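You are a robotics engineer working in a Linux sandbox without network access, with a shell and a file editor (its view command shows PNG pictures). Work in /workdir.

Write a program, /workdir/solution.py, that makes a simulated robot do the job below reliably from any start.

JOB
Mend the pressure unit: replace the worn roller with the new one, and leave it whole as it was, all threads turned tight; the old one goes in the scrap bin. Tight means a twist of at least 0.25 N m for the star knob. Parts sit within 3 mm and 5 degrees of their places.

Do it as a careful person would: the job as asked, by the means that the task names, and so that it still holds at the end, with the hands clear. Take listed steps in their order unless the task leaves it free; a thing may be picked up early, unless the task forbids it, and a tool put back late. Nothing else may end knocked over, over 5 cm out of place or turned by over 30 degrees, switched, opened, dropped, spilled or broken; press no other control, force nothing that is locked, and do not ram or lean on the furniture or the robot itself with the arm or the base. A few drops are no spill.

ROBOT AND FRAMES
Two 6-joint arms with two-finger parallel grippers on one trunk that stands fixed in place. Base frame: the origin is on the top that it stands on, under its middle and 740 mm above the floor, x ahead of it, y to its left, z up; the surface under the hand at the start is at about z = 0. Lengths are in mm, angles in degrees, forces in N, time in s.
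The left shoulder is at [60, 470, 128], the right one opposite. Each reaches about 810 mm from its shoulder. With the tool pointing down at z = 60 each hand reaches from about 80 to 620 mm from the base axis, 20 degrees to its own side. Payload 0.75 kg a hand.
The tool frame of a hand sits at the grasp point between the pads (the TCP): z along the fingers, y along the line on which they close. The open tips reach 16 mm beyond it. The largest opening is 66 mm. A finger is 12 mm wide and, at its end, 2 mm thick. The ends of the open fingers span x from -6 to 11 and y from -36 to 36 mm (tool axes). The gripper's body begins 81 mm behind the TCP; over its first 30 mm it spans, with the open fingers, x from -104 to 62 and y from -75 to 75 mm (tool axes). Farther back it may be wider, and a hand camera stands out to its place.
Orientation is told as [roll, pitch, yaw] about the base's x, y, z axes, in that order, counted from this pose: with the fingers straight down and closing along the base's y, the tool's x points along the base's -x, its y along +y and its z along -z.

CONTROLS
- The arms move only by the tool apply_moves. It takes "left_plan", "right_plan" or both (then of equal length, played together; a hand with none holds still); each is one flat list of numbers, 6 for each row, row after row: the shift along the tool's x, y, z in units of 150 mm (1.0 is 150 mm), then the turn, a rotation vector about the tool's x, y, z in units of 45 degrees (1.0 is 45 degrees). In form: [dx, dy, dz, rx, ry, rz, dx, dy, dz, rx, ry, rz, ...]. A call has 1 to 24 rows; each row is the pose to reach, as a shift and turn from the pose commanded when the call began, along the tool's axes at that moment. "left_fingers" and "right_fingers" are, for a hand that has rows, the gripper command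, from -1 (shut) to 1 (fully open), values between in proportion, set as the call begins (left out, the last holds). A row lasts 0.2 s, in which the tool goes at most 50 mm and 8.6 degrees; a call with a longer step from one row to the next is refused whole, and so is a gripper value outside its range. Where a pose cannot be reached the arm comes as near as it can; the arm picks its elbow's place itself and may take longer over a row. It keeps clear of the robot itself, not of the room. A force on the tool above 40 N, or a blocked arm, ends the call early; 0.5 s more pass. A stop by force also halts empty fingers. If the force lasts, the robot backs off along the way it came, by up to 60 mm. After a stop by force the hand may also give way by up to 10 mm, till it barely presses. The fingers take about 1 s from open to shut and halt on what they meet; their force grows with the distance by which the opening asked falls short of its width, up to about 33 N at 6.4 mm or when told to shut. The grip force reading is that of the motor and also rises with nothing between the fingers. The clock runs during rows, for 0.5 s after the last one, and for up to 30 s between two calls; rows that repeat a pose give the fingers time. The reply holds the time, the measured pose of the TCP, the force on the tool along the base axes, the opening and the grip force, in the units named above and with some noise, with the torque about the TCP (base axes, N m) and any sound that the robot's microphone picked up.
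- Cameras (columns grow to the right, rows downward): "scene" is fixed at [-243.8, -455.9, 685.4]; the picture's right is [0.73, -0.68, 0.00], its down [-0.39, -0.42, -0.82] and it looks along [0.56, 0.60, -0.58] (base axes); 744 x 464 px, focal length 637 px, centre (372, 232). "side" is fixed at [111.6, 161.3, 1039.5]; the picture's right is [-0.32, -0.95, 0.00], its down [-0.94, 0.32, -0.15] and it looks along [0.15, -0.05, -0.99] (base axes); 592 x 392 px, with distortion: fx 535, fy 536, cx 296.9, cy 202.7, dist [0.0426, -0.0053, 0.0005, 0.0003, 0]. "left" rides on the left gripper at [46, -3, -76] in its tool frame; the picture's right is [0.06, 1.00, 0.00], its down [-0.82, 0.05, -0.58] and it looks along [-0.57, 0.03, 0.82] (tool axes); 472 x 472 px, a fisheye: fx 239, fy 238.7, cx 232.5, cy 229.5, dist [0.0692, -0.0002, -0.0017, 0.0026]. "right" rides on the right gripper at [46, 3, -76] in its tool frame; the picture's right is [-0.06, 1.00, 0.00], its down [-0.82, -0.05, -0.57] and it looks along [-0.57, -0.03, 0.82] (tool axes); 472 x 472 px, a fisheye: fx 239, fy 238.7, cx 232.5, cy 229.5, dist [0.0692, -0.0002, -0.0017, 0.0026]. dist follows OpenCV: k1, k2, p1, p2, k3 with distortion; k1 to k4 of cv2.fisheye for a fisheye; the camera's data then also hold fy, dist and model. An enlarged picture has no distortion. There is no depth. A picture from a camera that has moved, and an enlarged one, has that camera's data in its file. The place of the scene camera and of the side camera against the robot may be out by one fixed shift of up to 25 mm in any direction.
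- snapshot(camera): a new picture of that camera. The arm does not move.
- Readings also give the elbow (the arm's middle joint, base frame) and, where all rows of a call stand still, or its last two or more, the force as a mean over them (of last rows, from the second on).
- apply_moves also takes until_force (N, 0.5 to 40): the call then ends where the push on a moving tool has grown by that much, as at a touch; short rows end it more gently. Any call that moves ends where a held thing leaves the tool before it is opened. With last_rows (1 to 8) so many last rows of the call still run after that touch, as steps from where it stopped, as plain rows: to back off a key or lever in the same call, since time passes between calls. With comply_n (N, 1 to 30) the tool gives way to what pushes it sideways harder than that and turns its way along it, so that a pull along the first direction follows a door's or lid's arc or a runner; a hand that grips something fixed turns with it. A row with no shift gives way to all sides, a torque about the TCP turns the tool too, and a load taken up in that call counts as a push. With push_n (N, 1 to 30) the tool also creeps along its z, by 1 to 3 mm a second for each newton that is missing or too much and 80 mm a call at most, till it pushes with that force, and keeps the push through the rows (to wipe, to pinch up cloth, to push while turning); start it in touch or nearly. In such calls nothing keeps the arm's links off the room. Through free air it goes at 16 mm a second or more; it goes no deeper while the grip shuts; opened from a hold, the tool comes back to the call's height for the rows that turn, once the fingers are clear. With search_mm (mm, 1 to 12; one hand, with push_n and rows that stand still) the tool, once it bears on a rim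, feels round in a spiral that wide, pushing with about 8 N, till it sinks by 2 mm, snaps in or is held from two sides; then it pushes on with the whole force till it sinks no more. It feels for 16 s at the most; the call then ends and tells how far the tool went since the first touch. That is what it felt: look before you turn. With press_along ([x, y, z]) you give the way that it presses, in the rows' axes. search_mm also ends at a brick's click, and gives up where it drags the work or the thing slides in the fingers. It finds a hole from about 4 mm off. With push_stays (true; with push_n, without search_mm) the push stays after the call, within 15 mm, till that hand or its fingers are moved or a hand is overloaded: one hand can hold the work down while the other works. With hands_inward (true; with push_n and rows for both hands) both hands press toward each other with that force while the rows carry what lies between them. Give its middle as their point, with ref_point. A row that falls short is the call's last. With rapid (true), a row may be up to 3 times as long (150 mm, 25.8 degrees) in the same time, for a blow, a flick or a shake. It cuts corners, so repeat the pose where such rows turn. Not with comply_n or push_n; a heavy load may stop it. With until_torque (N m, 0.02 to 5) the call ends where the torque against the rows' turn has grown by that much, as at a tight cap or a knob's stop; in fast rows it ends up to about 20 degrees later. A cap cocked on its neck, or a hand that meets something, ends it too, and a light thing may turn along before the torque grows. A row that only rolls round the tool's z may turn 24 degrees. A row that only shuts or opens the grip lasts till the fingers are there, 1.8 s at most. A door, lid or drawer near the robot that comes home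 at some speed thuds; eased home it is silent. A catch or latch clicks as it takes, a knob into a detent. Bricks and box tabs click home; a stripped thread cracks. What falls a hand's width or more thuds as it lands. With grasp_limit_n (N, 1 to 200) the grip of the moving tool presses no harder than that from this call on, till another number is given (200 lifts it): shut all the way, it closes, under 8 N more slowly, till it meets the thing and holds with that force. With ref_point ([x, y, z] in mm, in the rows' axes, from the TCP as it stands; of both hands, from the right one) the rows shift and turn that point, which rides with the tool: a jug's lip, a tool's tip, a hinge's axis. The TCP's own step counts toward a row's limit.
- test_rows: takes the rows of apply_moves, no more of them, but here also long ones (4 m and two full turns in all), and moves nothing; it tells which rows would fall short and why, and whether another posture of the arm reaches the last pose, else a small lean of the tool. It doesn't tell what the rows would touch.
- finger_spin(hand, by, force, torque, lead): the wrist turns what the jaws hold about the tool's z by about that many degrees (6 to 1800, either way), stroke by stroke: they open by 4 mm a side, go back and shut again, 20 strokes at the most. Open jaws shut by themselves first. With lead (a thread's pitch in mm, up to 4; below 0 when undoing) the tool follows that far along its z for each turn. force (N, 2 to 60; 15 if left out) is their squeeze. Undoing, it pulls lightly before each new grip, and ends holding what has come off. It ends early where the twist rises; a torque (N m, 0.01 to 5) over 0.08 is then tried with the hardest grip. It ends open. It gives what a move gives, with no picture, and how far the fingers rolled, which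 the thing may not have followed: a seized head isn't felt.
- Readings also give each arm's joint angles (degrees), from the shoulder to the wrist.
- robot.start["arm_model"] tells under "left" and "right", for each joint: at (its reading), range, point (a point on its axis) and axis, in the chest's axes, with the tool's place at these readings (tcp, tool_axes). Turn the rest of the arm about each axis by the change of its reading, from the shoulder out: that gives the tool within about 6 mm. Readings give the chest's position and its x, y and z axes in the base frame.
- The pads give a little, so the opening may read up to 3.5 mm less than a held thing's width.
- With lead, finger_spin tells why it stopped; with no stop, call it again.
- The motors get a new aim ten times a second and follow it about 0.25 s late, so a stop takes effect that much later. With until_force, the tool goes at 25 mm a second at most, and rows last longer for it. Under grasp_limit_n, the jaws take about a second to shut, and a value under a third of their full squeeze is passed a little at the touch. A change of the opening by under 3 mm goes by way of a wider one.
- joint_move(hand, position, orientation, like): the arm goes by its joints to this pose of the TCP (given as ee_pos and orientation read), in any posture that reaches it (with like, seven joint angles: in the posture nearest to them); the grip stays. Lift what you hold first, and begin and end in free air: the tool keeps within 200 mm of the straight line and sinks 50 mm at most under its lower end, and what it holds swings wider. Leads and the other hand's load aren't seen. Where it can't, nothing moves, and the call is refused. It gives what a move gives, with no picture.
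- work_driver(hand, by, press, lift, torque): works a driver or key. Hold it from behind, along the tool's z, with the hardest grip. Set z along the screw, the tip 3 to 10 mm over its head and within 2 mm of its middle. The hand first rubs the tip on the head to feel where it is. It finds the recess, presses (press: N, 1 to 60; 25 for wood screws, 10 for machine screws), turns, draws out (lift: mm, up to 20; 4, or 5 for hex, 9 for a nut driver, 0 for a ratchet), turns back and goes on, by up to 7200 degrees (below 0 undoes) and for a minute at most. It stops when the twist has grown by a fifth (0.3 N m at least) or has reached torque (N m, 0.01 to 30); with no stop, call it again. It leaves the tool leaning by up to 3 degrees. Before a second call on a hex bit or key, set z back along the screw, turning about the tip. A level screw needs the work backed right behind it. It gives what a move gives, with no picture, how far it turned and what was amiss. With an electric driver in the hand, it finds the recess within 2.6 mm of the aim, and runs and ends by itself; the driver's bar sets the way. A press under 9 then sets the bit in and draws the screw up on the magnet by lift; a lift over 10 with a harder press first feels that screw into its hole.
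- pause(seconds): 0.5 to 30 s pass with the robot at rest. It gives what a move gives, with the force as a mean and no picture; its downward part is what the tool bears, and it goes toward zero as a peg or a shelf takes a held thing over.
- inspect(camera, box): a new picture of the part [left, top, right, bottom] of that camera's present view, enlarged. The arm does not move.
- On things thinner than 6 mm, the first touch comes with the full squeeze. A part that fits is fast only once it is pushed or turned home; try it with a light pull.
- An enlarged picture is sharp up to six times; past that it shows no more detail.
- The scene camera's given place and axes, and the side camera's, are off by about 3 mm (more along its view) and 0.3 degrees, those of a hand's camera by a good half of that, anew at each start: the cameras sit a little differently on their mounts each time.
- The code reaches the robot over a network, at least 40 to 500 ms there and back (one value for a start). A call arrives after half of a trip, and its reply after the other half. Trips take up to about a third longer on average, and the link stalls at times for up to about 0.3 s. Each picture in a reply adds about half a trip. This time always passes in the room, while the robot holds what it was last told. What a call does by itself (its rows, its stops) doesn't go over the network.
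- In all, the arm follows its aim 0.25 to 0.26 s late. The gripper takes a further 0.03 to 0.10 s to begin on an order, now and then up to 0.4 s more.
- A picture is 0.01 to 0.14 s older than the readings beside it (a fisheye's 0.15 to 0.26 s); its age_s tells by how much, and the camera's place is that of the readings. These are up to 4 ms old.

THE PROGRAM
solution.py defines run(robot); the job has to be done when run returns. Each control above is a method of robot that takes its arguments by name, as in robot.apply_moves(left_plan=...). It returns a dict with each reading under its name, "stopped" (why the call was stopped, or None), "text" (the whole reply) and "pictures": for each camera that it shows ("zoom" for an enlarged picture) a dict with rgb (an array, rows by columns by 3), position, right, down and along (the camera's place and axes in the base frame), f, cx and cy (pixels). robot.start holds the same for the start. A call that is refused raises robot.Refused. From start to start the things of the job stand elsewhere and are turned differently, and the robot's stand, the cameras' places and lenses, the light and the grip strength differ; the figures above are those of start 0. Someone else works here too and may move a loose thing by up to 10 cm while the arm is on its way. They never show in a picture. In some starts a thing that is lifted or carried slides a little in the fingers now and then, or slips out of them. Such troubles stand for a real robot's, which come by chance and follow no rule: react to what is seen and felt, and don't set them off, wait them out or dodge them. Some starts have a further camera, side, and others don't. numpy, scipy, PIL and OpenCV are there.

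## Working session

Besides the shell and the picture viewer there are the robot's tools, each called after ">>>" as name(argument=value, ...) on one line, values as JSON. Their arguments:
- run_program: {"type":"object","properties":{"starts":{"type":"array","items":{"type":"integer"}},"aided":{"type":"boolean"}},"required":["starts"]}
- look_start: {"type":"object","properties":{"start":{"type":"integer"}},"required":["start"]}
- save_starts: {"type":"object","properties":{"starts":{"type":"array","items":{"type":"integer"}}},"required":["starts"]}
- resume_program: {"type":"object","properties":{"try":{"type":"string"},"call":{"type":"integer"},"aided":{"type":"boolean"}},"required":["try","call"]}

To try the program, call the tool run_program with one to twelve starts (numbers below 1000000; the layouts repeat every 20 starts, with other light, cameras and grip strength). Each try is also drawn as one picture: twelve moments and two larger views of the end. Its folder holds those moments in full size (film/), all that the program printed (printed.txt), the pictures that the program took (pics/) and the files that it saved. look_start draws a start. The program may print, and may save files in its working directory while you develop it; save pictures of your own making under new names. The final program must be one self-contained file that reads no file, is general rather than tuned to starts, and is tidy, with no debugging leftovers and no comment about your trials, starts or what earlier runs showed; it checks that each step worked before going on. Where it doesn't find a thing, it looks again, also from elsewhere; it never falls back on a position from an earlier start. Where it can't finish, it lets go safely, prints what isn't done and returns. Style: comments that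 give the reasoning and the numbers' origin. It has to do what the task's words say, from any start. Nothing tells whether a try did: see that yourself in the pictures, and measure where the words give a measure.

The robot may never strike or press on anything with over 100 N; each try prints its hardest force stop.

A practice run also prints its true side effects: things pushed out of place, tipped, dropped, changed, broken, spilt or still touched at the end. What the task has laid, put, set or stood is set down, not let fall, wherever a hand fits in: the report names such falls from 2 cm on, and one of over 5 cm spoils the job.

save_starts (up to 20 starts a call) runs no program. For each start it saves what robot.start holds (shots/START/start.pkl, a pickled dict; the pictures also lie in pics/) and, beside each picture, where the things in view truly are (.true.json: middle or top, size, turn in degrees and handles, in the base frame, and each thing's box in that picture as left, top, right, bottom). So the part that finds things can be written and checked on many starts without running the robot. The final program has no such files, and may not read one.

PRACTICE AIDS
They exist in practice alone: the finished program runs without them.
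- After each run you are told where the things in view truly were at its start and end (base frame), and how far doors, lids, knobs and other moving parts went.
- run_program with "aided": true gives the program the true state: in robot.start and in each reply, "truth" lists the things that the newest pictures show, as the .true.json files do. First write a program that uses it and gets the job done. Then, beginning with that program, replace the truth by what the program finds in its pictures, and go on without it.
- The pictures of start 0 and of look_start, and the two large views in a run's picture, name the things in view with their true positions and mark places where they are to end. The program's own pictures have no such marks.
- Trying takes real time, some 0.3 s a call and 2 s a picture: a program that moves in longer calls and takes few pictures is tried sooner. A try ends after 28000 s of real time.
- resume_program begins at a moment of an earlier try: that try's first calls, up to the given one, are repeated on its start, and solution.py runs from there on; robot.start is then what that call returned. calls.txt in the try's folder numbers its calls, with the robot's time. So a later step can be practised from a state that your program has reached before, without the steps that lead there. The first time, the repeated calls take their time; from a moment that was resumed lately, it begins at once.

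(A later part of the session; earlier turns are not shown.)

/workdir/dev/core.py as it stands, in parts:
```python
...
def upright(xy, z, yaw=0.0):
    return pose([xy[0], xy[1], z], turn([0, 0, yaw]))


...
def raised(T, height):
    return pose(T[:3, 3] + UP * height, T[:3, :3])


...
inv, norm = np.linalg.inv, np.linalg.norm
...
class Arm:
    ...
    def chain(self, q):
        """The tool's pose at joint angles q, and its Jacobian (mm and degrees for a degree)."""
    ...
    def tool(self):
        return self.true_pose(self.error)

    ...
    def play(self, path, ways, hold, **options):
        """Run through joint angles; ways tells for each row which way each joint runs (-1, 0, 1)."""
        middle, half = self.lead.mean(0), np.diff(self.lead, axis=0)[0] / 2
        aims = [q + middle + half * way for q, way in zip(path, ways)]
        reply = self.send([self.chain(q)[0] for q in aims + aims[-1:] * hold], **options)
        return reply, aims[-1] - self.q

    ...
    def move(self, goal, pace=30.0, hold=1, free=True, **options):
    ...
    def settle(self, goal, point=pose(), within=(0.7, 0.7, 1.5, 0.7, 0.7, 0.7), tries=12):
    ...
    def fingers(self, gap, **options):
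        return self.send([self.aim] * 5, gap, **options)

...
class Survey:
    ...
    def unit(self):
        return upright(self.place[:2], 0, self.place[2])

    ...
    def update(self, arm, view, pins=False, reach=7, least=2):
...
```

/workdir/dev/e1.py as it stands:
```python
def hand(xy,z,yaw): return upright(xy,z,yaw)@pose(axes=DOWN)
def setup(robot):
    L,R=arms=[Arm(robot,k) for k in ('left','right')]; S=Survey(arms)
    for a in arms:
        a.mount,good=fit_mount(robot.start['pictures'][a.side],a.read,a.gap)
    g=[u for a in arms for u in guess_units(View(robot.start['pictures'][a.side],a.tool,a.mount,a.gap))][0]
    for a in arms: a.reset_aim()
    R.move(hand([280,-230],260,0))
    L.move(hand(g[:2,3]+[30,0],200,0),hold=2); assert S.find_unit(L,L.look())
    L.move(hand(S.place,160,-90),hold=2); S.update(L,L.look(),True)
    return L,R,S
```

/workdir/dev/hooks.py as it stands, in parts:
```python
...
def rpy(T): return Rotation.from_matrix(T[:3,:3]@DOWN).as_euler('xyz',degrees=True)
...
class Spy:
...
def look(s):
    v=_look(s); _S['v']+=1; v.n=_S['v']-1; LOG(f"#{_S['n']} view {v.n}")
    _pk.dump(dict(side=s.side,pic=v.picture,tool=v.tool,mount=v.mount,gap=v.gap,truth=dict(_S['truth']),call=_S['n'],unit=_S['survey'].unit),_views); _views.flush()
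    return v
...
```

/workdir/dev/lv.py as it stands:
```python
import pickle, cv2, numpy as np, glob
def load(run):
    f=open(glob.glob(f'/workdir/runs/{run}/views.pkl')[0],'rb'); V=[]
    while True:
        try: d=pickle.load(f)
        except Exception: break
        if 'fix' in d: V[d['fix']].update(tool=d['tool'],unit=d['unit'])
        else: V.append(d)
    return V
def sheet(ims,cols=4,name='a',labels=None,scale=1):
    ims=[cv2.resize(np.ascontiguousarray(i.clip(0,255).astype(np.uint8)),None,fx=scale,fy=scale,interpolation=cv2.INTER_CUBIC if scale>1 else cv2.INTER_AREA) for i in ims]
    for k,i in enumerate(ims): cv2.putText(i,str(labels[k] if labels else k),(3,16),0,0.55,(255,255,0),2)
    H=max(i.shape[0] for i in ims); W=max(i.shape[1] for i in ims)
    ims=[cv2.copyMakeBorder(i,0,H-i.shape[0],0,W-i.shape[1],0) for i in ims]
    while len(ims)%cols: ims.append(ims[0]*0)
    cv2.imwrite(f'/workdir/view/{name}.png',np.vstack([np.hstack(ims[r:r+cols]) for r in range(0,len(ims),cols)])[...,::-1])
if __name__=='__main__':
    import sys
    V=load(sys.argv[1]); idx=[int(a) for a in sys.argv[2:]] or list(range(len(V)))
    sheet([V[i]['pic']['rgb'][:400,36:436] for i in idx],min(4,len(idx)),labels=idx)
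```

```bash
cd /workdir; tail -n 62 runs/005_start0/log.txt | cut -c1-420
```

```text
#47 68.2 l {left_plan: 2} -> [338.1 155.6 155.1] [  0.1   0.1 -90.1] F[-2.2  1.6 -0.1] Tz 0.0 gap 66.0 0.1
#48 69.5 l {left_plan: 2} -> [338.1 155.0 153.5] [ -0.1   0.1 -90.0] F[-2.3  3.6  0.5] Tz -0.03 gap 66.0 0.1
#49 70.9 l {left_plan: 2} -> [337.2 154.9 154.0] [  0.0   0.3 -90.2] F[ 5.7 -5.0 -1.1] Tz 0.04 gap 66.0 0.0
#50 72.2 l {left_plan: 2} -> [337.5 154.5 154.4] [  0.3   0.1 -89.9] F[ 0.7 -0.5  0.9] Tz -0.04 gap 66.0 0.0
#51 73.7 l {left_plan: 3} -> [324.8 173.3 172.4] [  0.2  -0.2 -90.2] F[ 8.5 -8.6  1.7] Tz 0.02 gap 66.0 0.0
#52 74.9 l {left_plan: 2} -> [323.9 174.1 172.0] [  0.0   0.1 -90.0] F[-6.1  4.2 -2.5] Tz -0.02 gap 66.0 0.0
#53 76.2 l {left_plan: 2} -> [324.7 173.6 171.4] [ -0.1   0.2 -89.9] F[-7.8  5.9 -3.7] Tz 0.01 gap 66.0 0.1
#54 77.5 l {left_plan: 2} -> [326.0 172.3 171.9] [  0.0   0.1 -89.8] F[-7.4  7.3 -4.9] Tz 0.06 gap 66.0 0.0
#55 79.1 l {left_plan: 3} -> [318.0 154.7 155.4] [  0.3  -0.2 -90.2] F[ 1.4 -0.5  4.7] Tz -0.04 gap 66.0 0.2
#56 80.3 l {left_plan: 2} -> [318.8 157.1 153.5] [ -0.1   0.3 -90.1] F[-6.1  5.4 -2.7] Tz 0.03 gap 66.0 0.1
#57 81.6 l {left_plan: 2} -> [320.3 156.2 155.4] [  0.2  -0.0 -89.9] F[ 2.5 -2.4 -2.4] Tz -0.01 gap 66.0 0.1
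#58 83.0 l {left_plan: 2} -> [320.1 156.4 154.5] [  0.0   0.3 -90.0] F[-3.4  4.7 -1.8] Tz 0.03 gap 66.0 0.0
#59 84.5 l {left_plan: 3} -> [327.4 151.7 134.9] [  0.2  -0.4 -89.9] F[ 0.8 -1.6  5.2] Tz -0.02 gap 66.0 0.0
#60 85.8 l {left_plan: 2} -> [327.1 152.7 134.6] [  0.1  -0.1 -89.9] F[-0.1  0.3 -1.0] Tz 0.01 gap 66.0 0.0
#61 view 2
   update True [4.0 1.2 1.0] [-0.1  0.2  0.1  0.0 -0.1  0.1] unit [326.9 153.0 -91.3] in unit [  0.2   0.6 134.7] [  0.1  -0.2 -90.0]
#62 88.9 l {left_plan: 8} -> [327.5 152.3 105.8] [ -0.1   0.1 -90.1] F[ 1.6 -2.4  5.4] Tz -0.02 gap 66.0 0.0
#63 90.2 l {left_plan: 2} -> [326.9 153.7 105.8] [ -0.4   0.4 -90.1] F[-1.7  1.9 -3.2] Tz 0.01 gap 66.0 0.1
#64 91.5 l {left_plan: 2} -> [327.2 153.7 106.1] [ -0.2   0.4 -90.1] F[-1.7  2.6 -1.6] Tz -0.02 gap 66.0 0.0
#65 92.7 l {left_plan: 2} -> [327.4 153.4 106.4] [ -0.2   0.4 -90.2] F[-3.2  2.7 -0.9] Tz 0.0 gap 66.0 0.1
#66 view 3
   update True [3.0 1.4 1.7] [-0.3  0.1 -0.4  0.0 -0.0  0.1] unit [327.6 152.6 -91.4] in unit [ -0.7   0.5 106.0] [ -0.2   0.4 -90.2]
#67 94.7 l {left_plan: 2} -> [328.6 153.2 106.5] [ -0.1   0.3 -89.6] F[-4.6  6.3 -4.8] Tz 0.03 gap 66.0 0.2
#68 95.9 l {left_plan: 2} -> [328.1 152.4 106.8] [  0.0   0.3 -89.9] F[-1.4  2.4 -1.9] Tz 0.04 gap 66.0 0.1
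#69 99.0 l {left_plan: 5, grasp_limit_n: 20, left_fingers: -1.0} -> [327.6 151.9 107.1] [ -0.1   0.3 -90.6] F[-1.1  2.3  0.4] Tz 0.06 gap 35.3 18.1
#70 view 4
   update True [3.0 0.5 0.4] [-0.0  0.0 -0.0  0.0 -0.0  0.0] unit [327.8 152.6 -91.5] in unit [  0.7   0.0 107.1] [ -0.1   0.2 -90.7]
      TRUTH star knob [330.0, 150.0, 98.0] -108.0 0
#71 209.5 l finger_spin {by: -360, force: 25, torque: 1.0, lead: -1.25} -> [327.4 152.4 100.8] [ 0.4  0.6 48.2] F[-1.0  2.0 -1.4] Tz 0.03 gap 65.9 0.1 fingers rolled: -297.0 strokes: 7
#72 view 5
   update True [2.0 0.4 0.7] [ 0.1  0.3 -0.2  0.0  0.0 -0.1] unit [327.8 152.5 -91.5] in unit [  0.3  -0.0 100.6] [ 0.4  0.6 48.2]
      TRUTH star knob [330.0, 150.0, 99.0] -111.0 0
#73 244.8 l finger_spin {by: -360, force: 25, torque: 1.0, lead: -1.25} -> [328.2 152.0 101.0] [ 0.3  0.8 46.3] F[-2.0  2.7 -1.7] Tz 0.04 gap 58.8 0.0 fingers rolled: -360.0 strokes: 3
#74 view 6
   update True [2.0 0.3 1.0] [-0.2 -0.2  0.1 -0.0  0.0 -0.0] unit [327.8 152.5 -91.5] in unit [  0.3   0.2 101.2] [ 0.4  0.8 46.3]
      TRUTH star knob [330.0, 150.0, 100.0] -114.0 0
#75 285.7 l finger_spin {by: -360, force: 25, torque: 1.0, lead: -1.25} -> [327.7 152.3 100.8] [ 0.7  0.7 48.8] F[ 0.8 -0.4 -1.2] Tz 0.06 gap 65.5 0.0 fingers rolled: -360.0 strokes: 3
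#76 view 7
   update True [2.0 0.3 0.3] [ 0.0 -0.0  0.0  0.0  0.0 -0.0] unit [327.8 152.5 -91.5] in unit [  0.2  -0.1 100.8] [ 0.7  0.7 48.7]
      TRUTH star knob [330.0, 150.0, 101.0] -119.0 0
#77 321.2 l finger_spin {by: -360, force: 25, torque: 1.0, lead: -1.25} -> [327.8 152.3 101.2] [ 0.6  0.6 47.4] F[ 3.2 -2.7  1.2] Tz -0.01 gap 55.6 0.0 fingers rolled: -360.0 strokes: 3
#78 view 8
   update False None [0.0 0.0 0.0 0.0 0.0 0.0] unit [327.8 152.5 -91.5] in unit [  0.2   0.1 101.2] [ 0.6  0.6 47.4]
      TRUTH star knob [330.0, 150.0, 103.0] -125.0 0
#79 355.8 l finger_spin {by: -360, force: 25, torque: 1.0, lead: -1.25} -> [327.9 152.6 100.9] [ 0.6  0.7 45.4] F[-2.8  2.9 -1.5] Tz 0.04 gap 55.7 0.1 fingers rolled: -360.0 strokes: 3
#80 view 9
   update False None [0.0 0.0 0.0 0.0 0.0 0.0] unit [327.8 152.5 -91.5] in unit [ -0.1   0.2 100.9] [ 0.6  0.7 45.4]
      TRUTH star knob [330.0, 150.0, 103.0] -135.0 0
#81 391.0 l finger_spin {by: -360, force: 25, torque: 1.0, lead: -1.25} -> [327.9 152.1 102.3] [ 0.5  0.6 43.3] F[ 3.0 -2.0  2.4] Tz -0.02 gap 53.3 0.1 fingers rolled: -360.0 strokes: 3
#82 view 10
   update False None [0.0 0.0 0.0 0.0 0.0 0.0] unit [327.8 152.5 -91.5] in unit [  0.4   0.1 102.3] [ 0.5  0.6 43.3]
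      TRUTH star knob [330.0, 150.0, 103.0] -18.0 0
#83 463.9 l finger_spin {by: -360, force: 25, torque: 1.0, lead: -1.25} -> [328.4 152.1 100.8] [ 0.1  1.4 15.8] F[ 2.7 -2.3  1.9] Tz -0.02 gap 66.0 0.1 fingers rolled: -116.0 strokes: 3
#84 view 11
   update True [2.0 0.2 0.7] [-0.2 -0.3  0.3 -0.1  0.0  0.0] unit [327.7 152.5 -91.4] in unit [  0.2   0.3 101.1] [ 0.1  1.5 15.9]
      TRUTH star knob [330.0, 150.0, 103.0] -19.0 0
#85 511.5 l finger_spin {by: -360, force: 25, torque: 1.0, lead: -1.25} -> [327.5 151.0 103.6] [  1.5   0.1 101.9] F[-1.3  1.8 -0.7] Tz -0.01 gap 56.8 0.0 fingers rolled: -360.0 strokes: 5
#86 view 12
   update True [3.0 1.4 2.9] [ 0.3  0.1 -1.1 -0.5 -0.3  0.2] unit [327.7 152.4 -91.4] in unit [  1.8  -0.0 102.5] [  2.1   0.3 102.1]
#87 515.0 l {left_plan: 10} -> [329.6 148.5 150.3] [  1.6   1.4 102.0] F[-1.3  1.5 -5.9] Tz 0.04 gap 56.8 0.0
#88 view 13
   update True [4.0 0.7 1.4] [-0.2 -0.2  0.5 -0.0 -0.0 -0.1] unit [328.7 151.2 -91.3] in unit [  3.7   1.8 150.9] [  1.6   1.5 102.0]
```

```bash
cd /workdir; grep -E "finger_spin|TRUTH" runs/005_start1/log.txt | cut -c1-420; python3 dev/lv.py 005_start0 2 3 4 5 8 11 12 13
```

```text
      TRUTH star knob [280.0, 100.0, 98.0] -91.0 0
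#74 105.6 l finger_spin {by: -360, force: 25, torque: 1.0, lead: -1.25} -> [284.7 102.2 106.2] [ 0.1 -0.1 88.9] F[-0.8  2.3 -1.3] Tz 0.01 gap 54.3 0.1 fingers rolled: -360.0 strokes: 3
      TRUTH star knob [280.0, 100.0, 98.0] 94.0 0
#76 183.6 l finger_spin {by: -360, force: 25, torque: 1.0, lead: -1.25} -> [284.2 103.3 112.4] [  0.6   0.3 116.7] F[ 2.2 -2.6  1.8] Tz 0.03 gap 65.9 0.1 fingers rolled: -182.0 strokes: 4
      TRUTH star knob [280.0, 100.0, 100.0] 94.0 0
#78 256.5 l finger_spin {by: -360, force: 25, torque: 1.0, lead: -1.25} -> [285.0 102.5 103.3] [-1.1  1.2 -9.6] F[ 0.9 -0.8  1.4] Tz 0.02 gap 65.5 0.0 fingers rolled: -360.0 strokes: 4
      TRUTH star knob [280.0, 100.0, 100.0] -165.0 0
#80 333.1 l finger_spin {by: -360, force: 25, torque: 1.0, lead: -1.25} -> [284.7 102.2  83.1] [ 2.7  0.4 94.9] F[-4.0  4.9 -1.4] Tz 0.02 gap 66.3 0.1 fingers rolled: -103.0 strokes: 5
      TRUTH worn roller [280.0, 55.0, 51.0] -110.0 0
#82 398.2 l finger_spin {by: -360, force: 25, torque: 1.0, lead: -1.25} -> [283.8 100.0  75.7] [  3.0  -1.5 116.4] F[-2.7  3.4  0.6] Tz 0.02 gap 66.3 0.0 fingers rolled: -3.0 strokes: 3
      TRUTH worn roller [280.0, 55.0, 51.0] -113.0 0
#84 440.3 l finger_spin {by: -360, force: 25, torque: 1.0, lead: -1.25} -> [283.6 100.1  61.3] [ 3.9 -0.9 92.6] F[-1.5  2.1 -0.4] Tz -0.09 gap 24.1 22.4 fingers rolled: 0.0 strokes: 0 stopped: the grip shut on nothing
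      TRUTH bridge plate [279.0, 100.0, 82.0] -90.0 3
      TRUTH star knob [280.0, 100.0, 100.0] -166.0 0
```

View /workdir/view/a.png

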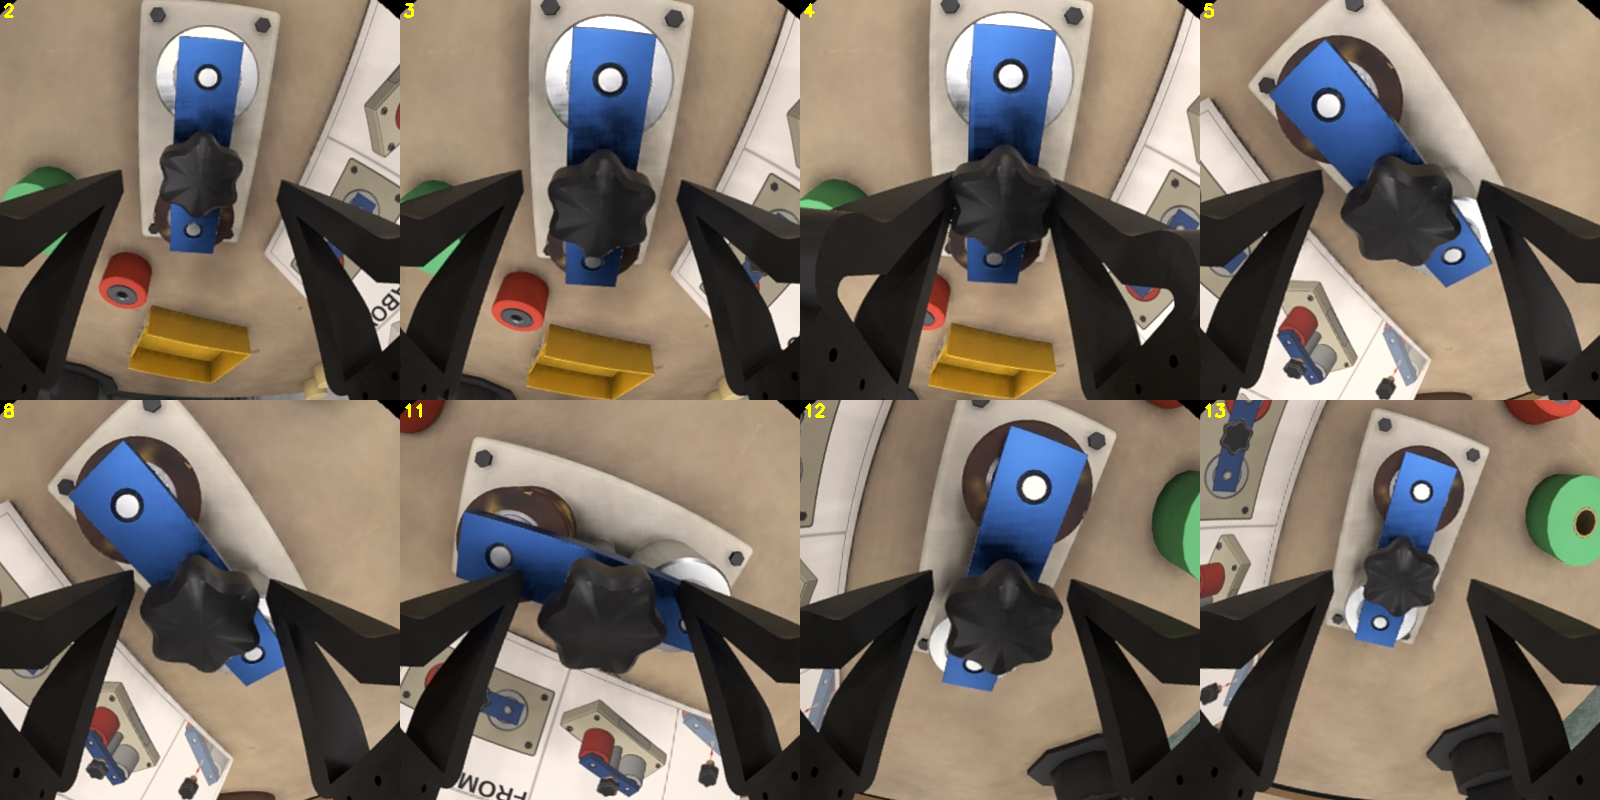

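```bash
cd /workdir; cat > dev/e3.py <<'E'
def roll(A,deg,rise=0,step=20,**k):
    q0=A.q.copy(); n=int(np.ceil(abs(deg)/step)); way=np.zeros(6); way[5]=np.sign(deg)
    dz=A.chain(q0)[1][2,1]; d=np.zeros(6); d[5]=deg
    if rise: d[1]=rise/dz; way[1]=np.sign(d[1])
    return A.play([q0]+[q0+d*i/n for i in range(1,n+1)],[way]*(n+1),1,**k)[0]
def relax(A): A.play([A.q],[np.zeros(6)],0)
def tr(S,name):
    c,y,t=_S['truth'][name]; u=_S['truth']['pressure unit base']
    return S.unit@inv(upright(u[0],0,u[1]))@upright(c,c[2],y)
def run(robot):
    robot=Spy(robot); L,R,S=setup(robot)
    U=lambda x,y,z,yaw: S.unit@hand([x,y],z,yaw)
    def see(pins=False): S.update(L,L.look(),pins)
    def to(g,**k): L.move(g(),**k); L.settle(g())
    def down(xy,z,yaw,gap):
        L.move(hand(xy,L.tool[2,3],yaw)); L.move(hand(xy,z+15,yaw)); see(); L.move(hand(xy,z-3,yaw),pace=3,free=False); relax(L); see(); L.fingers(gap); see(); L.move(raised(L.tool,50),pace=10,hold=2); see(); L.move(hand(xy,150,yaw),hold=2); see()
    to(lambda:U(0,0,135,0)); see(1); to(lambda:U(0,0,107,0),pace=5); see(1)
    roll(L,-120)
    for i in range(10):
        L.settle(hand(S.place,_S['truth']['star knob'][0][2]+11,rpy(L.tool)[2]),within=(1,1,1.5,1,1,3))
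        L.fingers(0,grasp_limit_n=200); roll(L,300,1.04); z=L.tool[2,3]
        L.move(raised(L.tool,8),pace=4,free=False)
        if L.tool[2,3]>z+4: break
        relax(L); L.fingers(52); roll(L,-300)
    L.move(raised(L.tool,30),pace=6); L.move(U(0,0,150,0),hold=2); see()
    kp=S.place[:2]+[-40,190]; pp=S.place[:2]+[-130,100]; wp=S.place[:2]+[20,-150]
    down(kp,23,-90,60)
    to(lambda:U(0,0,120,0)); see(1); to(lambda:U(0,0,91.5,0),pace=5); see(1); L.fingers(0); see(1)
    L.move(U(0,0,115,0),pace=3,free=False,hold=2); see(); L.move(U(0,0,150,0),hold=2); see()
    down(pp,17.5,-90,60)
    L.move(U(0,30,170,90),hold=2); see(); L.move(U(0,-60,130,90),hold=2); see()
    L.move(U(45,0,150,180),gap=66); to(lambda:U(45,0,110,180)); see(); to(lambda:U(45,0,61,180),pace=8); see(); L.fingers(0); see()
    L.move(U(45,0,125,180),pace=4,free=False,hold=2); see()
    down(wp,33,90,66)
    n=tr(S,'new roller')[:2,3]; L.move(hand(n,150,0)); to(lambda:hand(n,80,0)); see(); to(lambda:hand(n,33,0),pace=8); see(); L.fingers(0); see(); L.move(hand(n,140,0),hold=2); see()
    L.move(U(45,0,140,180),hold=2); see(); to(lambda:U(45,0,122,180),pace=5); see()
E
cat dev/core.py dev/hooks.py dev/e1.py dev/e3.py > solution.py
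```

```text
(no output)
```

>>> run_program(starts=[0,5,10], aided=true)

```text
start 0: the program ran to its end; ended at 305 s after 166 calls; force stops 0; side effects: pu new is still touched; picture: runs/006_start0/film.png
truly, at the start (base frame, mm): steel roller middle [330.0, 195.0, 51.0], turned -90.0 degrees; new roller middle [259.0, -19.0, 23.0], turned -175.0 degrees; bridge plate middle [330.0, 150.0, 79.0], turned -90.0 degrees; star knob middle [330.0, 150.0, 96.0], turned -90.0 degrees; worn roller middle [330.0, 105.0, 51.0], turned -90.0 degrees; scrap bin top [337.0, -182.0, 4.0], turned -108.0 degrees; pressure unit base middle [330.0, 150.0, 46.0], turned -90.0 degrees; leaflet middle [543.0, 216.0, 133.0], turned -99.0 degrees; scrap bin middle [337.0, -182.0, 25.0], turned -108.0 degrees; label roll middle [180.0, 70.0, 20.0], turned -90.0 degrees
truly, at the end (base frame, mm): steel roller middle [327.0, 198.0, 51.0], turned -90.0 degrees; new roller middle [327.0, 107.0, 113.0], turned -86.0 degrees; bridge plate middle [193.0, 255.0, 5.0], turned -89.0 degrees; star knob middle [289.0, 338.0, 13.0], turned 32.0 degrees; worn roller middle [346.0, 8.0, 23.0], turned -88.0 degrees; scrap bin top [337.0, -182.0, 4.0], turned -108.0 degrees; pressure unit base middle [327.0, 153.0, 46.0], turned -90.0 degrees; label roll middle [180.0, 70.0, 20.0], turned -90.0 degrees; leaflet middle [543.0, 216.0, 133.0], turned -99.0 degrees; scrap bin middle [337.0, -182.0, 25.0], turned -108.0 degrees

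start 5: the program crashed; ended at 141 s after 75 calls; force stops 0; side effects: none; picture: runs/006_start5/film.png
truly, at the start (base frame, mm): steel roller middle [330.0, 195.0, 51.0], turned -90.0 degrees; new roller middle [239.0, -22.0, 23.0], turned -80.0 degrees; bridge plate middle [330.0, 150.0, 79.0], turned -90.0 degrees; star knob middle [330.0, 150.0, 96.0], turned -90.0 degrees; worn roller middle [330.0, 105.0, 51.0], turned -90.0 degrees; scrap bin top [326.0, -205.0, 4.0], turned -58.0 degrees; pressure unit base middle [330.0, 150.0, 46.0], turned -90.0 degrees; leaflet middle [512.0, 192.0, 133.0], turned -93.0 degrees; scrap bin middle [326.0, -205.0, 25.0], turned -58.0 degrees; label roll middle [180.0, 70.0, 20.0], turned -90.0 degrees
truly, at the end (base frame, mm): steel roller middle [327.0, 204.0, 51.0], turned -91.0 degrees; new roller middle [239.0, -22.0, 23.0], turned -80.0 degrees; bridge plate middle [327.0, 159.0, 79.0], turned -91.0 degrees; star knob middle [400.0, 192.0, 15.0], turned 3.0 degrees; worn roller middle [327.0, 114.0, 51.0], turned -91.0 degrees; scrap bin top [326.0, -205.0, 4.0], turned -58.0 degrees; pressure unit base middle [327.0, 159.0, 46.0], turned -91.0 degrees; leaflet middle [512.0, 192.0, 133.0], turned -93.0 degrees; label roll middle [180.0, 70.0, 20.0], turned -90.0 degrees; scrap bin middle [326.0, -205.0, 25.0], turned -58.0 degrees
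Traceback (most recent call last):
  File "solution.py", line 536, in run
    L.settle(hand(S.place,_S['truth']['star knob'][0][2]+11,rpy(L.tool)[2]),within=(1,1,1.5,1,1,3))
    ~~~~~~~~^^^^^^^^^^^^^^^^^^^^^^^^^^^^^^^^^^^^^^^^^^^^^^^^^^^^^^^^^^^^^^^^^^^^^^^^^^^^^^^^^^^^^^^
  File "solution.py", line 379, in settle
    reply, lag = self.play([self.q + best[1]], [way], 1)
                 ~~~~~~~~~^^^^^^^^^^^^^^^^^^^^^^^^^^^^^^
  File "solution.py", line 333, in play
    reply = self.send([self.chain(q)[0] for q in aims + aims[-1:] * hold], **options)
  File "solution.py", line 325, in send
    reply = self.take(self.robot.apply_moves(**{self.side + "_plan": [float(v) for v in rows]}, **options))
                      ~~~~~~~~~~~~~~~~~~~~~~^^^^^^^^^^^^^^^^^^^^^^^^^^^^^^^^^^^^^^^^^^^^^^^^^^^^^^^^^^^^^^
  File "solution.py", line 476, in f
    r=getattr(s.r,n)(**k)
Refused: row 1 steps farther than a row can; nothing moved

start 10: the program ran to its end; ended at 266 s after 149 calls; force stops 0; side effects: pu new is still touched; picture: runs/006_start10/film.png
truly, at the start (base frame, mm): steel roller middle [330.0, 195.0, 51.0], turned -90.0 degrees; new roller middle [195.0, -24.0, 23.0], turned -74.0 degrees; bridge plate middle [330.0, 150.0, 79.0], turned -90.0 degrees; star knob middle [330.0, 150.0, 96.0], turned -90.0 degrees; worn roller middle [330.0, 105.0, 51.0], turned -90.0 degrees; scrap bin top [437.0, -189.0, 4.0], turned -104.0 degrees; pressure unit base middle [330.0, 150.0, 46.0], turned -90.0 degrees; label roll middle [180.0, 70.0, 20.0], turned -90.0 degrees; leaflet middle [551.0, 153.0, 133.0], turned -102.0 degrees; scrap bin middle [437.0, -189.0, 25.0], turned -104.0 degrees
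truly, at the end (base frame, mm): steel roller middle [328.0, 197.0, 51.0], turned -90.0 degrees; new roller middle [328.0, 107.0, 112.0], turned 16.0 degrees; bridge plate middle [199.0, 254.0, 5.0], turned -90.0 degrees; star knob middle [290.0, 338.0, 13.0], turned 30.0 degrees; worn roller middle [350.0, 6.0, 23.0], turned -89.0 degrees; scrap bin top [437.0, -189.0, 4.0], turned -104.0 degrees; pressure unit base middle [328.0, 152.0, 46.0], turned -90.0 degrees; label roll middle [180.0, 70.0, 20.0], turned -90.0 degrees; leaflet middle [551.0, 153.0, 133.0], turned -102.0 degrees; scrap bin middle [437.0, -189.0, 25.0], turned -104.0 degrees
```

```bash
cd /workdir; tail -n +14 runs/006_start0/log.txt | grep -v "left_plan: 2}" | sed 's/left_//g; s/unit \[[^]]*\] in//' | cut -c1-200 | head -150
```

```text
#14 view 2
   update True [4.0 0.8 1.7] [-0.6  0.2 -0.2  0.0  0.0  0.1]  unit [ -0.6  -0.1 134.5] [  0.2  -0.3 -91.4]
#15 24.1 l {plan: 8} -> [326.2 154.9 102.2] [ -0.4   0.5 -91.7] F[ 2.3 -1.9  4.8] Tz -0.04 gap 66.0 0.1
#18 view 3
   update True [2.0 1.0 1.1] [-0.2  0.1 -0.1  0.0 -0.0  0.1]  unit [ -0.1   0.4 105.8] [  0.4  -0.3 -91.5]
#19 29.7 l {plan: 8} -> [327.4 153.7 106.0] [ -0.1   0.3 148.2] F[ 1.0 -0.2 -0.2] Tz 0.07 gap 66.0 0.1
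#20 32.0 l {plan: 5, grasp_limit_n: 200, fingers: -1.0} -> [327.2 153.2 106.0] [  0.0   0.4 148.1] F[ 3.0 -4.2  2.4] Tz 0.01 gap 35.1 33.0
      TRUTH star knob [330.0, 150.0, 98.0] -151.0 0
#21 36.2 l {plan: 17} -> [327.1 153.6 106.9] [-0.7  0.1 87.5] F[ 5.5 -6.4 -6.4] Tz -0.12 gap 35.1 32.6
      TRUTH steel roller [329.0, 196.0, 51.0] -90.0 0
      TRUTH bridge plate [329.0, 151.0, 79.0] -90.0 0
      TRUTH star knob [329.0, 151.0, 98.0] -151.0 0
      TRUTH worn roller [329.0, 106.0, 51.0] -90.0 0
      TRUTH pressure unit base [329.0, 151.0, 46.0] -90.0 0
#22 37.9 l {plan: 4} -> [326.4 154.2 107.3] [-0.4 -0.2 87.5] F[ -2.4   2.4 -30.3] Tz 0.06 gap 35.1 33.4
#23 39.0 l {plan: 1} -> [326.3 154.1 107.2] [-0.4 -0.2 87.5] F[ 2.7 -1.9  0.7] Tz -0.05 gap 35.1 33.1
#24 41.0 l {plan: 5, fingers: 0.58} -> [326.3 154.2 107.1] [-0.4 -0.2 87.5] F[ 2.3 -1.5  0.3] Tz -0.02 gap 52.0 0.1
#25 45.4 l {plan: 17} -> [325.8 154.4 107.1] [ -0.5   0.2 147.7] F[ 1.0 -1.0 -0.4] Tz 0.03 gap 52.0 0.0
#29 51.5 l {plan: 5, grasp_limit_n: 200, fingers: -1.0} -> [327.8 153.2 109.5] [  0.1   0.5 147.6] F[-2.4  5.2  0.5] Tz -0.03 gap 35.2 32.8
      TRUTH star knob [329.0, 151.0, 99.0] 149.0 0
#30 55.8 l {plan: 17} -> [326.5 152.4 110.6] [-0.5  0.3 87.5] F[ 5.9 -7.6 -0.7] Tz -0.13 gap 35.2 33.5
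#31 57.5 l {plan: 4} -> [326.2 152.8 110.9] [-0.1 -0.2 87.5] F[ -3.1   2.9 -25.4] Tz 0.03 gap 35.2 32.9
#32 58.6 l {plan: 1} -> [326.2 152.7 110.8] [-0.1 -0.3 87.4] F[ 2.3 -3.4 -0.1] Tz 0.01 gap 35.2 32.5
#33 60.7 l {plan: 5, fingers: 0.58} -> [326.4 152.8 110.9] [-0.2 -0.3 87.4] F[ 1.1 -2.8 -0.4] Tz 0.02 gap 52.3 0.0
#34 65.0 l {plan: 17} -> [326.0 153.4 111.1] [ -0.5  -0.0 147.5] F[-0.2  0.3 -0.1] Tz 0.02 gap 52.3 0.0
#36 68.5 l {plan: 5, grasp_limit_n: 200, fingers: -1.0} -> [327.1 154.0 107.3] [ -0.1  -0.7 147.5] F[-2.9  3.6  5.3] Tz 0.07 gap 35.2 32.8
      TRUTH star knob [329.0, 151.0, 100.0] 88.0 0
#37 72.8 l {plan: 17} -> [326.4 153.7 108.6] [ 0.5 -0.3 87.1] F[ 5.9 -6.9 -2.8] Tz -0.08 gap 35.2 33.2
#38 74.5 l {plan: 4} -> [326.2 154.1 109.0] [ 0.8 -0.7 87.1] F[ -3.0   1.4 -30.6] Tz 0.04 gap 35.2 32.8
#39 75.6 l {plan: 1} -> [326.2 154.0 108.9] [ 0.8 -0.7 87.0] F[ 1.4 -3.3 -2.1] Tz 0.0 gap 35.2 32.8
#40 77.7 l {plan: 5, fingers: 0.58} -> [326.3 154.1 108.9] [ 0.8 -0.8 87.0] F[ 1.5 -2.9  0.3] Tz 0.02 gap 52.1 0.0
#41 82.0 l {plan: 17} -> [326.1 154.8 109.3] [ -0.4  -1.2 147.2] F[ 2.7 -2.1  0.2] Tz 0.05 gap 52.1 0.0
#44 87.0 l {plan: 5, grasp_limit_n: 200, fingers: -1.0} -> [327.0 153.7 110.9] [ -0.2  -0.5 147.2] F[-0.1 -0.5  7.7] Tz -0.02 gap 35.2 32.9
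      TRUTH star knob [329.0, 151.0, 101.0] 28.0 0
#45 91.3 l {plan: 17} -> [326.0 153.4 111.8] [ 0.2 -0.1 86.8] F[ 5.4 -7.8 -7.5] Tz -0.07 gap 35.2 32.7
      TRUTH steel roller [328.0, 197.0, 51.0] -90.0 0
      TRUTH bridge plate [328.0, 152.0, 79.0] -90.0 0
      TRUTH star knob [328.0, 152.0, 101.0] 28.0 0
      TRUTH worn roller [328.0, 107.0, 51.0] -90.0 0
      TRUTH pressure unit base [328.0, 152.0, 46.0] -90.0 0
#46 93.0 l {plan: 4} -> [325.2 154.4 112.3] [ 0.5 -0.5 86.9] F[ -4.3   2.4 -31.0] Tz 0.1 gap 35.2 32.4
#47 94.1 l {plan: 1} -> [325.1 154.3 112.1] [ 0.5 -0.5 86.8] F[ 5.2 -5.7  0.2] Tz -0.05 gap 35.2 33.0
#48 96.1 l {plan: 5, fingers: 0.58} -> [325.2 154.6 112.0] [ 0.5 -0.6 86.8] F[ 3.4 -5.2  1.8] Tz -0.01 gap 52.0 0.0
#49 100.4 l {plan: 17} -> [325.5 155.3 111.9] [ -0.2  -0.7 146.6] F[-1.6  0.7 -0.9] Tz 0.01 gap 52.0 0.0
      TRUTH star knob [328.0, 152.0, 101.0] 27.0 0
#51 104.1 l {plan: 5, grasp_limit_n: 200, fingers: -1.0} -> [328.6 153.7 111.9] [  0.0   0.2 146.6] F[ 2.7 -2.8  3.5] Tz -0.02 gap 35.2 32.9
      TRUTH star knob [328.0, 152.0, 102.0] -33.0 0
#52 108.3 l {plan: 17} -> [325.1 152.0 112.6] [ 0.2  0.5 86.2] F[ -4.0  -0.5 -15.2] Tz -0.03 gap 35.2 33.0
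      TRUTH steel roller [327.0, 198.0, 51.0] -90.0 0
      TRUTH bridge plate [327.0, 153.0, 79.0] -90.0 0
      TRUTH star knob [327.0, 153.0, 102.0] -33.0 0
      TRUTH worn roller [327.0, 108.0, 51.0] -90.0 0
      TRUTH pressure unit base [327.0, 153.0, 46.0] -90.0 0
#53 110.0 l {plan: 4} -> [324.3 152.5 112.9] [ 0.5  0.3 85.9] F[ -3.3   3.6 -30.2] Tz 0.04 gap 35.2 32.7
#54 111.2 l {plan: 1} -> [324.3 152.4 112.7] [ 0.5  0.2 85.8] F[ 9.8 -8.3  6.6] Tz -0.06 gap 35.2 32.6
#55 113.4 l {plan: 5, fingers: 0.58} -> [323.6 153.1 111.8] [ 0.5  0.2 85.8] F[ 7.0 -5.3  2.9] Tz -0.02 gap 52.3 0.1
#56 117.8 l {plan: 17} -> [323.4 153.4 111.8] [  0.5  -0.5 145.7] F[ 1.8 -2.2  0.8] Tz 0.02 gap 52.3 0.0
      TRUTH star knob [327.0, 153.0, 102.0] -34.0 0
#59 122.7 l {plan: 5, grasp_limit_n: 200, fingers: -1.0} -> [327.9 153.9 114.4] [ -0.1   0.3 146.1] F[ 3.2 -2.0 -0.6] Tz -0.02 gap 35.3 33.5
      TRUTH star knob [327.0, 153.0, 103.0] -94.0 0
#60 127.0 l {plan: 17} -> [324.0 152.4 115.3] [-0.3  0.5 86.0] F[ -0.6  -1.7 -10.4] Tz -0.07 gap 35.3 33.1
      TRUTH worn roller [326.0, 108.0, 51.0] -90.0 0
#61 128.6 l {plan: 4} -> [323.7 153.1 115.4] [-0.1  0.1 85.9] F[  0.3  -0.5 -26.2] Tz 0.04 gap 35.3 33.0
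#62 129.7 l {plan: 1} -> [323.6 153.0 115.3] [-0.1  0.1 85.9] F[ 4.6 -4.7  2.6] Tz -0.04 gap 35.3 33.1
#63 131.8 l {plan: 5, fingers: 0.58} -> [323.4 153.0 115.1] [-0.2  0.0 85.9] F[ 6.1 -4.6  1.7] Tz -0.05 gap 52.6 0.2
#64 136.1 l {plan: 17} -> [323.1 153.0 115.4] [ -0.0   0.1 145.9] F[ 0.9  0.7 -1.4] Tz 0.05 gap 52.6 0.0
#68 142.1 l {plan: 5, grasp_limit_n: 200, fingers: -1.0} -> [327.7 154.1 112.3] [ -0.1  -0.6 145.8] F[-3.9  4.7  0.3] Tz 0.02 gap 35.1 32.8
      TRUTH star knob [327.0, 153.0, 105.0] -154.0 2
#69 146.6 l {plan: 17} -> [324.2 152.5 114.1] [ 0.4 -0.0 85.3] F[-2.1  0.8 -5.5] Tz 0.01 gap 35.1 32.5
      TRUTH star knob [327.0, 153.0, 113.0] -154.0 2
#70 148.2 l {plan: 4} -> [324.5 152.0 122.5] [ 0.2  0.1 85.6] F[-0.3 -0.7 -5.9] Tz 0.01 gap 35.1 33.3
      TRUTH star knob [327.0, 152.0, 143.0] -154.0 2
#71 150.5 l {plan: 7} -> [325.0 151.6 151.9] [ 0.2  0.4 85.6] F[-0.6  1.2 -6.6] Tz 0.03 gap 35.1 32.6
      TRUTH star knob [335.0, 147.0, 140.0] 88.0 2
#72 155.8 l {plan: 22} -> [328.8 153.1 149.6] [  0.1   0.4 -32.6] F[ 0.4 -0.5  1.8] Tz 0.0 gap 35.1 32.5
      TRUTH star knob [331.0, 148.0, 136.0] 29.0 2
#73 159.3 l {plan: 13} -> [328.6 155.2 145.0] [ -0.3   0.7 -91.5] F[ 1.4 -1.2  1.3] Tz 0.01 gap 35.1 32.4
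#74 view 4
   update True [2.0 2.1 7.3] [ 2.3  1.5 -0.5  0.4 -0.4 -0.1]  unit [  0.5   2.7 144.5] [  0.2   0.3 -91.5]
      TRUTH star knob [286.0, 338.0, 142.0] 30.0 3
#75 162.7 l {plan: 9} -> [285.1 346.6 146.6] [  0.6  -0.7 -90.1] F[ 7.6 -5.2  0.9] Tz 0.01 gap 35.1 33.0
      TRUTH star knob [290.0, 338.0, 34.0] 30.0 2
#76 164.8 l {plan: 6} -> [286.4 345.4  40.6] [  0.4  -0.2 -90.3] F[ 2.6 -0.1  4.7] Tz 0.01 gap 35.1 33.1
      TRUTH star knob [289.0, 338.0, 33.0] 30.0 2
#77 view 5
   update False None [0.0 0.0 0.0 0.0 0.0 0.0]  unit [-189.0  -43.8   40.6] [  0.4  -0.2 -90.3]
      TRUTH star knob [290.0, 337.0, 15.0] 31.0 2
#78 168.1 l {plan: 9} -> [286.1 344.9  22.3] [  0.2  -0.2 -90.2] F[ 2.1 -0.3  5.6] Tz -0.09 gap 35.1 33.0
      TRUTH star knob [288.0, 337.0, 15.0] 31.0 2
#79 169.2 l {plan: 1} -> [284.7 344.6  22.5] [ -0.0  -0.2 -90.1] F[ 3.1 -0.4 -4.0] Tz 0.01 gap 35.1 33.0
#80 view 6
   update False None [0.0 0.0 0.0 0.0 0.0 0.0]  unit [-188.1  -45.5   22.5] [ -0.0  -0.2 -90.1]
      TRUTH star knob [289.0, 338.0, 13.0] 32.0 0
#81 172.1 l {plan: 5, fingers: 0.82} -> [285.0 344.4  23.0] [  0.1  -0.2 -90.1] F[ 3.0 -1.1 -5.3] Tz 0.02 gap 60.2 0.1
#82 view 7
   update False None [0.0 0.0 0.0 0.0 0.0 0.0]  unit [-187.9  -45.2   23.0] [  0.1  -0.2 -90.1]
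#83 175.2 l {plan: 8} -> [284.6 343.2  75.7] [  0.4  -0.4 -90.2] F[-0.3 -0.8 -8.8] Tz -0.01 gap 60.2 0.0
#84 view 8
   update False None [0.0 0.0 0.0 0.0 0.0 0.0]  unit [-186.7  -45.6   75.7] [  0.4  -0.4 -90.2]
#85 177.9 l {plan: 6} -> [284.3 346.0 152.9] [  0.5  -0.1 -90.0] F[-0.7 -0.1 -7.0] Tz 0.05 gap 60.2 0.1
#86 view 9
   update True [2.0 1.2 3.3] [ 0.0  3.4  4.3  0.0 -0.3  0.0]  unit [-189.5  -42.5  157.2] [  0.5  -0.4 -89.7]
#87 181.1 l {plan: 9} -> [327.1 152.1 120.6] [ -0.1   0.1 -91.1] F[-7.6  8.4 -2.7] Tz -0.02 gap 60.2 0.0
#90 view 10
   update True [3.0 1.4 2.8] [-0.7  2.1 -0.0 -0.1  0.3  0.3]  unit [ -0.7   1.8 119.4] [ -0.0   0.0 -91.2]
#91 186.9 l {plan: 8} -> [329.5 150.9  91.5] [  0.2  -0.2 -91.5] F[ 1.6 -2.2  4.1] Tz -0.02 gap 60.2 0.0
#93 view 11
   update True [2.0 0.5 0.9] [-0.0  0.2 -0.0 -0.0  0.0 -0.1]  unit [ 0.4  0.1 91.2] [  0.0   0.0 -91.6]
#94 191.1 l {plan: 5, fingers: -1.0} -> [328.8 150.8  91.8] [  0.0   0.1 -91.6] F[-4.6  4.5  0.3] Tz 0.02 gap 29.3 32.9
#95 view 12
   update True [2.0 0.3 0.6] [-0.0 -0.1 -0.1 -0.0  0.0  0.0]  unit [ 0.4 -0.0 91.6] [  0.0   0.1 -91.6]
      TRUTH bridge plate [327.0, 153.0, 98.0] -90.0 1
#96 194.8 l {plan: 11} -> [328.6 151.2 110.2] [ -0.5   0.4 -91.4] F[-1.2  0.0 -7.7] Tz 0.02 gap 29.3 33.2
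#97 view 13
   update False None [0.0 0.0 0.0 0.0 0.0 0.0]  unit [ -0.0  -0.1 110.2] [ -0.5   0.4 -91.4]
      TRUTH bridge plate [328.0, 153.0, 133.0] -90.0 1
#98 197.3 l {plan: 5} -> [330.7 150.8 145.7] [ -0.3   0.6 -91.4] F[-0.4  1.1 -7.9] Tz 0.0 gap 29.3 33.2
#99 view 14
   update False None [0.0 0.0 0.0 0.0 0.0 0.0]  unit [  0.3   1.9 145.7] [ -0.3   0.6 -91.4]
      TRUTH bridge plate [191.0, 255.0, 135.0] -89.0 1
#100 200.4 l {plan: 8} -> [195.6 255.3 149.3] [  0.3  -0.5 -90.3] F[ 5.7 -6.3  1.0] Tz -0.02 gap 29.3 33.5
      TRUTH bridge plate [193.0, 255.0, 20.0] -88.0 0
#101 202.4 l {plan: 6} -> [195.6 254.0  34.1] [  0.2  -0.2 -89.8] F[ 1.4 -1.4  4.4] Tz 0.0 gap 29.3 33.5
#102 view 15
   update False None [0.0 0.0 0.0 0.0 0.0 0.0]  unit [ -99.6 -135.7   34.1] [  0.2  -0.2 -89.8]
      TRUTH bridge plate [193.0, 256.0, 5.0] -89.0 0
#103 205.8 l {plan: 9} -> [195.7 254.9  18.3] [  0.0  -0.3 -90.2] F[-2.2  2.2 25.2] Tz -0.06 gap 29.3 33.4
#104 207.0 l {plan: 1} -> [195.7 254.9  18.4] [  0.0  -0.4 -90.1] F[-1.4  0.8 -0.7] Tz 0.03 gap 29.3 33.7
#105 view 16
   update False None [0.0 0.0 0.0 0.0 0.0 0.0]  unit [-100.4 -135.6   18.4] [  0.0  -0.4 -90.1]
      TRUTH bridge plate [193.0, 255.0, 5.0] -89.0 0
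#106 209.8 l {plan: 5, fingers: 0.82} -> [195.7 254.5  18.7] [  0.0  -0.4 -90.3] F[-1.0  0.0 -2.2] Tz -0.01 gap 60.6 0.1
#107 view 17
   update False None [0.0 0.0 0.0 0.0 0.0 0.0]  unit [-100.0 -135.6   18.7] [  0.0  -0.4 -90.3]
#108 212.8 l {plan: 8} -> [196.0 255.4  71.4] [  0.4  -0.9 -90.1] F[ 1.2  0.6 -7.0] Tz -0.02 gap 60.6 0.1
#109 view 18
   update False None [0.0 0.0 0.0 0.0 0.0 0.0]  unit [-100.9 -135.3   71.4] [  0.4  -0.9 -90.1]
#110 215.6 l {plan: 6} -> [196.7 255.8 150.6] [  0.1  -0.2 -90.0] F[-0.1 -0.6 -6.4] Tz 0.06 gap 60.6 0.0
#111 view 19
   update True [2.0 0.2 1.3] [-0.8 -0.1 -1.2 -0.2  0.0  0.0]  unit [-102.2 -134.7  149.4] [ -0.1  -0.1 -89.9]
#112 220.7 l {plan: 18} -> [357.2 150.8 168.6] [-0.1  0.2 -1.5] F[-8.9  8.9 -4.9] Tz 0.04 gap 60.6 0.1
#113 view 20
   update True [4.0 0.9 1.0] [-0.5 -0.2  0.8 -0.0  0.1 -0.1]  unit [  0.2  29.3 169.4] [ 0.1  0.2 -1.6]
#114 223.7 l {plan: 7} -> [267.4 152.8 126.7] [ 0.5  0.4 -1.6] F[ 7.2 -9.2  1.7] Tz -0.05 gap 60.6 0.1
#115 view 21
   update False None [0.0 0.0 0.0 0.0 0.0 0.0]  unit [  0.6 -60.4 126.7] [ 0.5  0.4 -1.6]
#116 228.8 l {plan: 18, fingers: 1.0} -> [327.2 106.3 149.1] [ 0.1  0.1 88.8] F[-8.9 10.8 -4.1] Tz 0.02 gap 65.9 0.1
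#117 230.5 l {plan: 4} -> [326.3 106.1 107.7] [-0.2 -0.1 88.5] F[ 1.6 -1.6  5.9] Tz -0.04 gap 65.9 0.0
#125 view 22
   update True [2.0 0.3 0.7] [ 0.3  0.4 -0.5 -0.0  0.0  0.0]  unit [ 45.3   0.1 108.2] [ 0.0  0.0 88.8]
```

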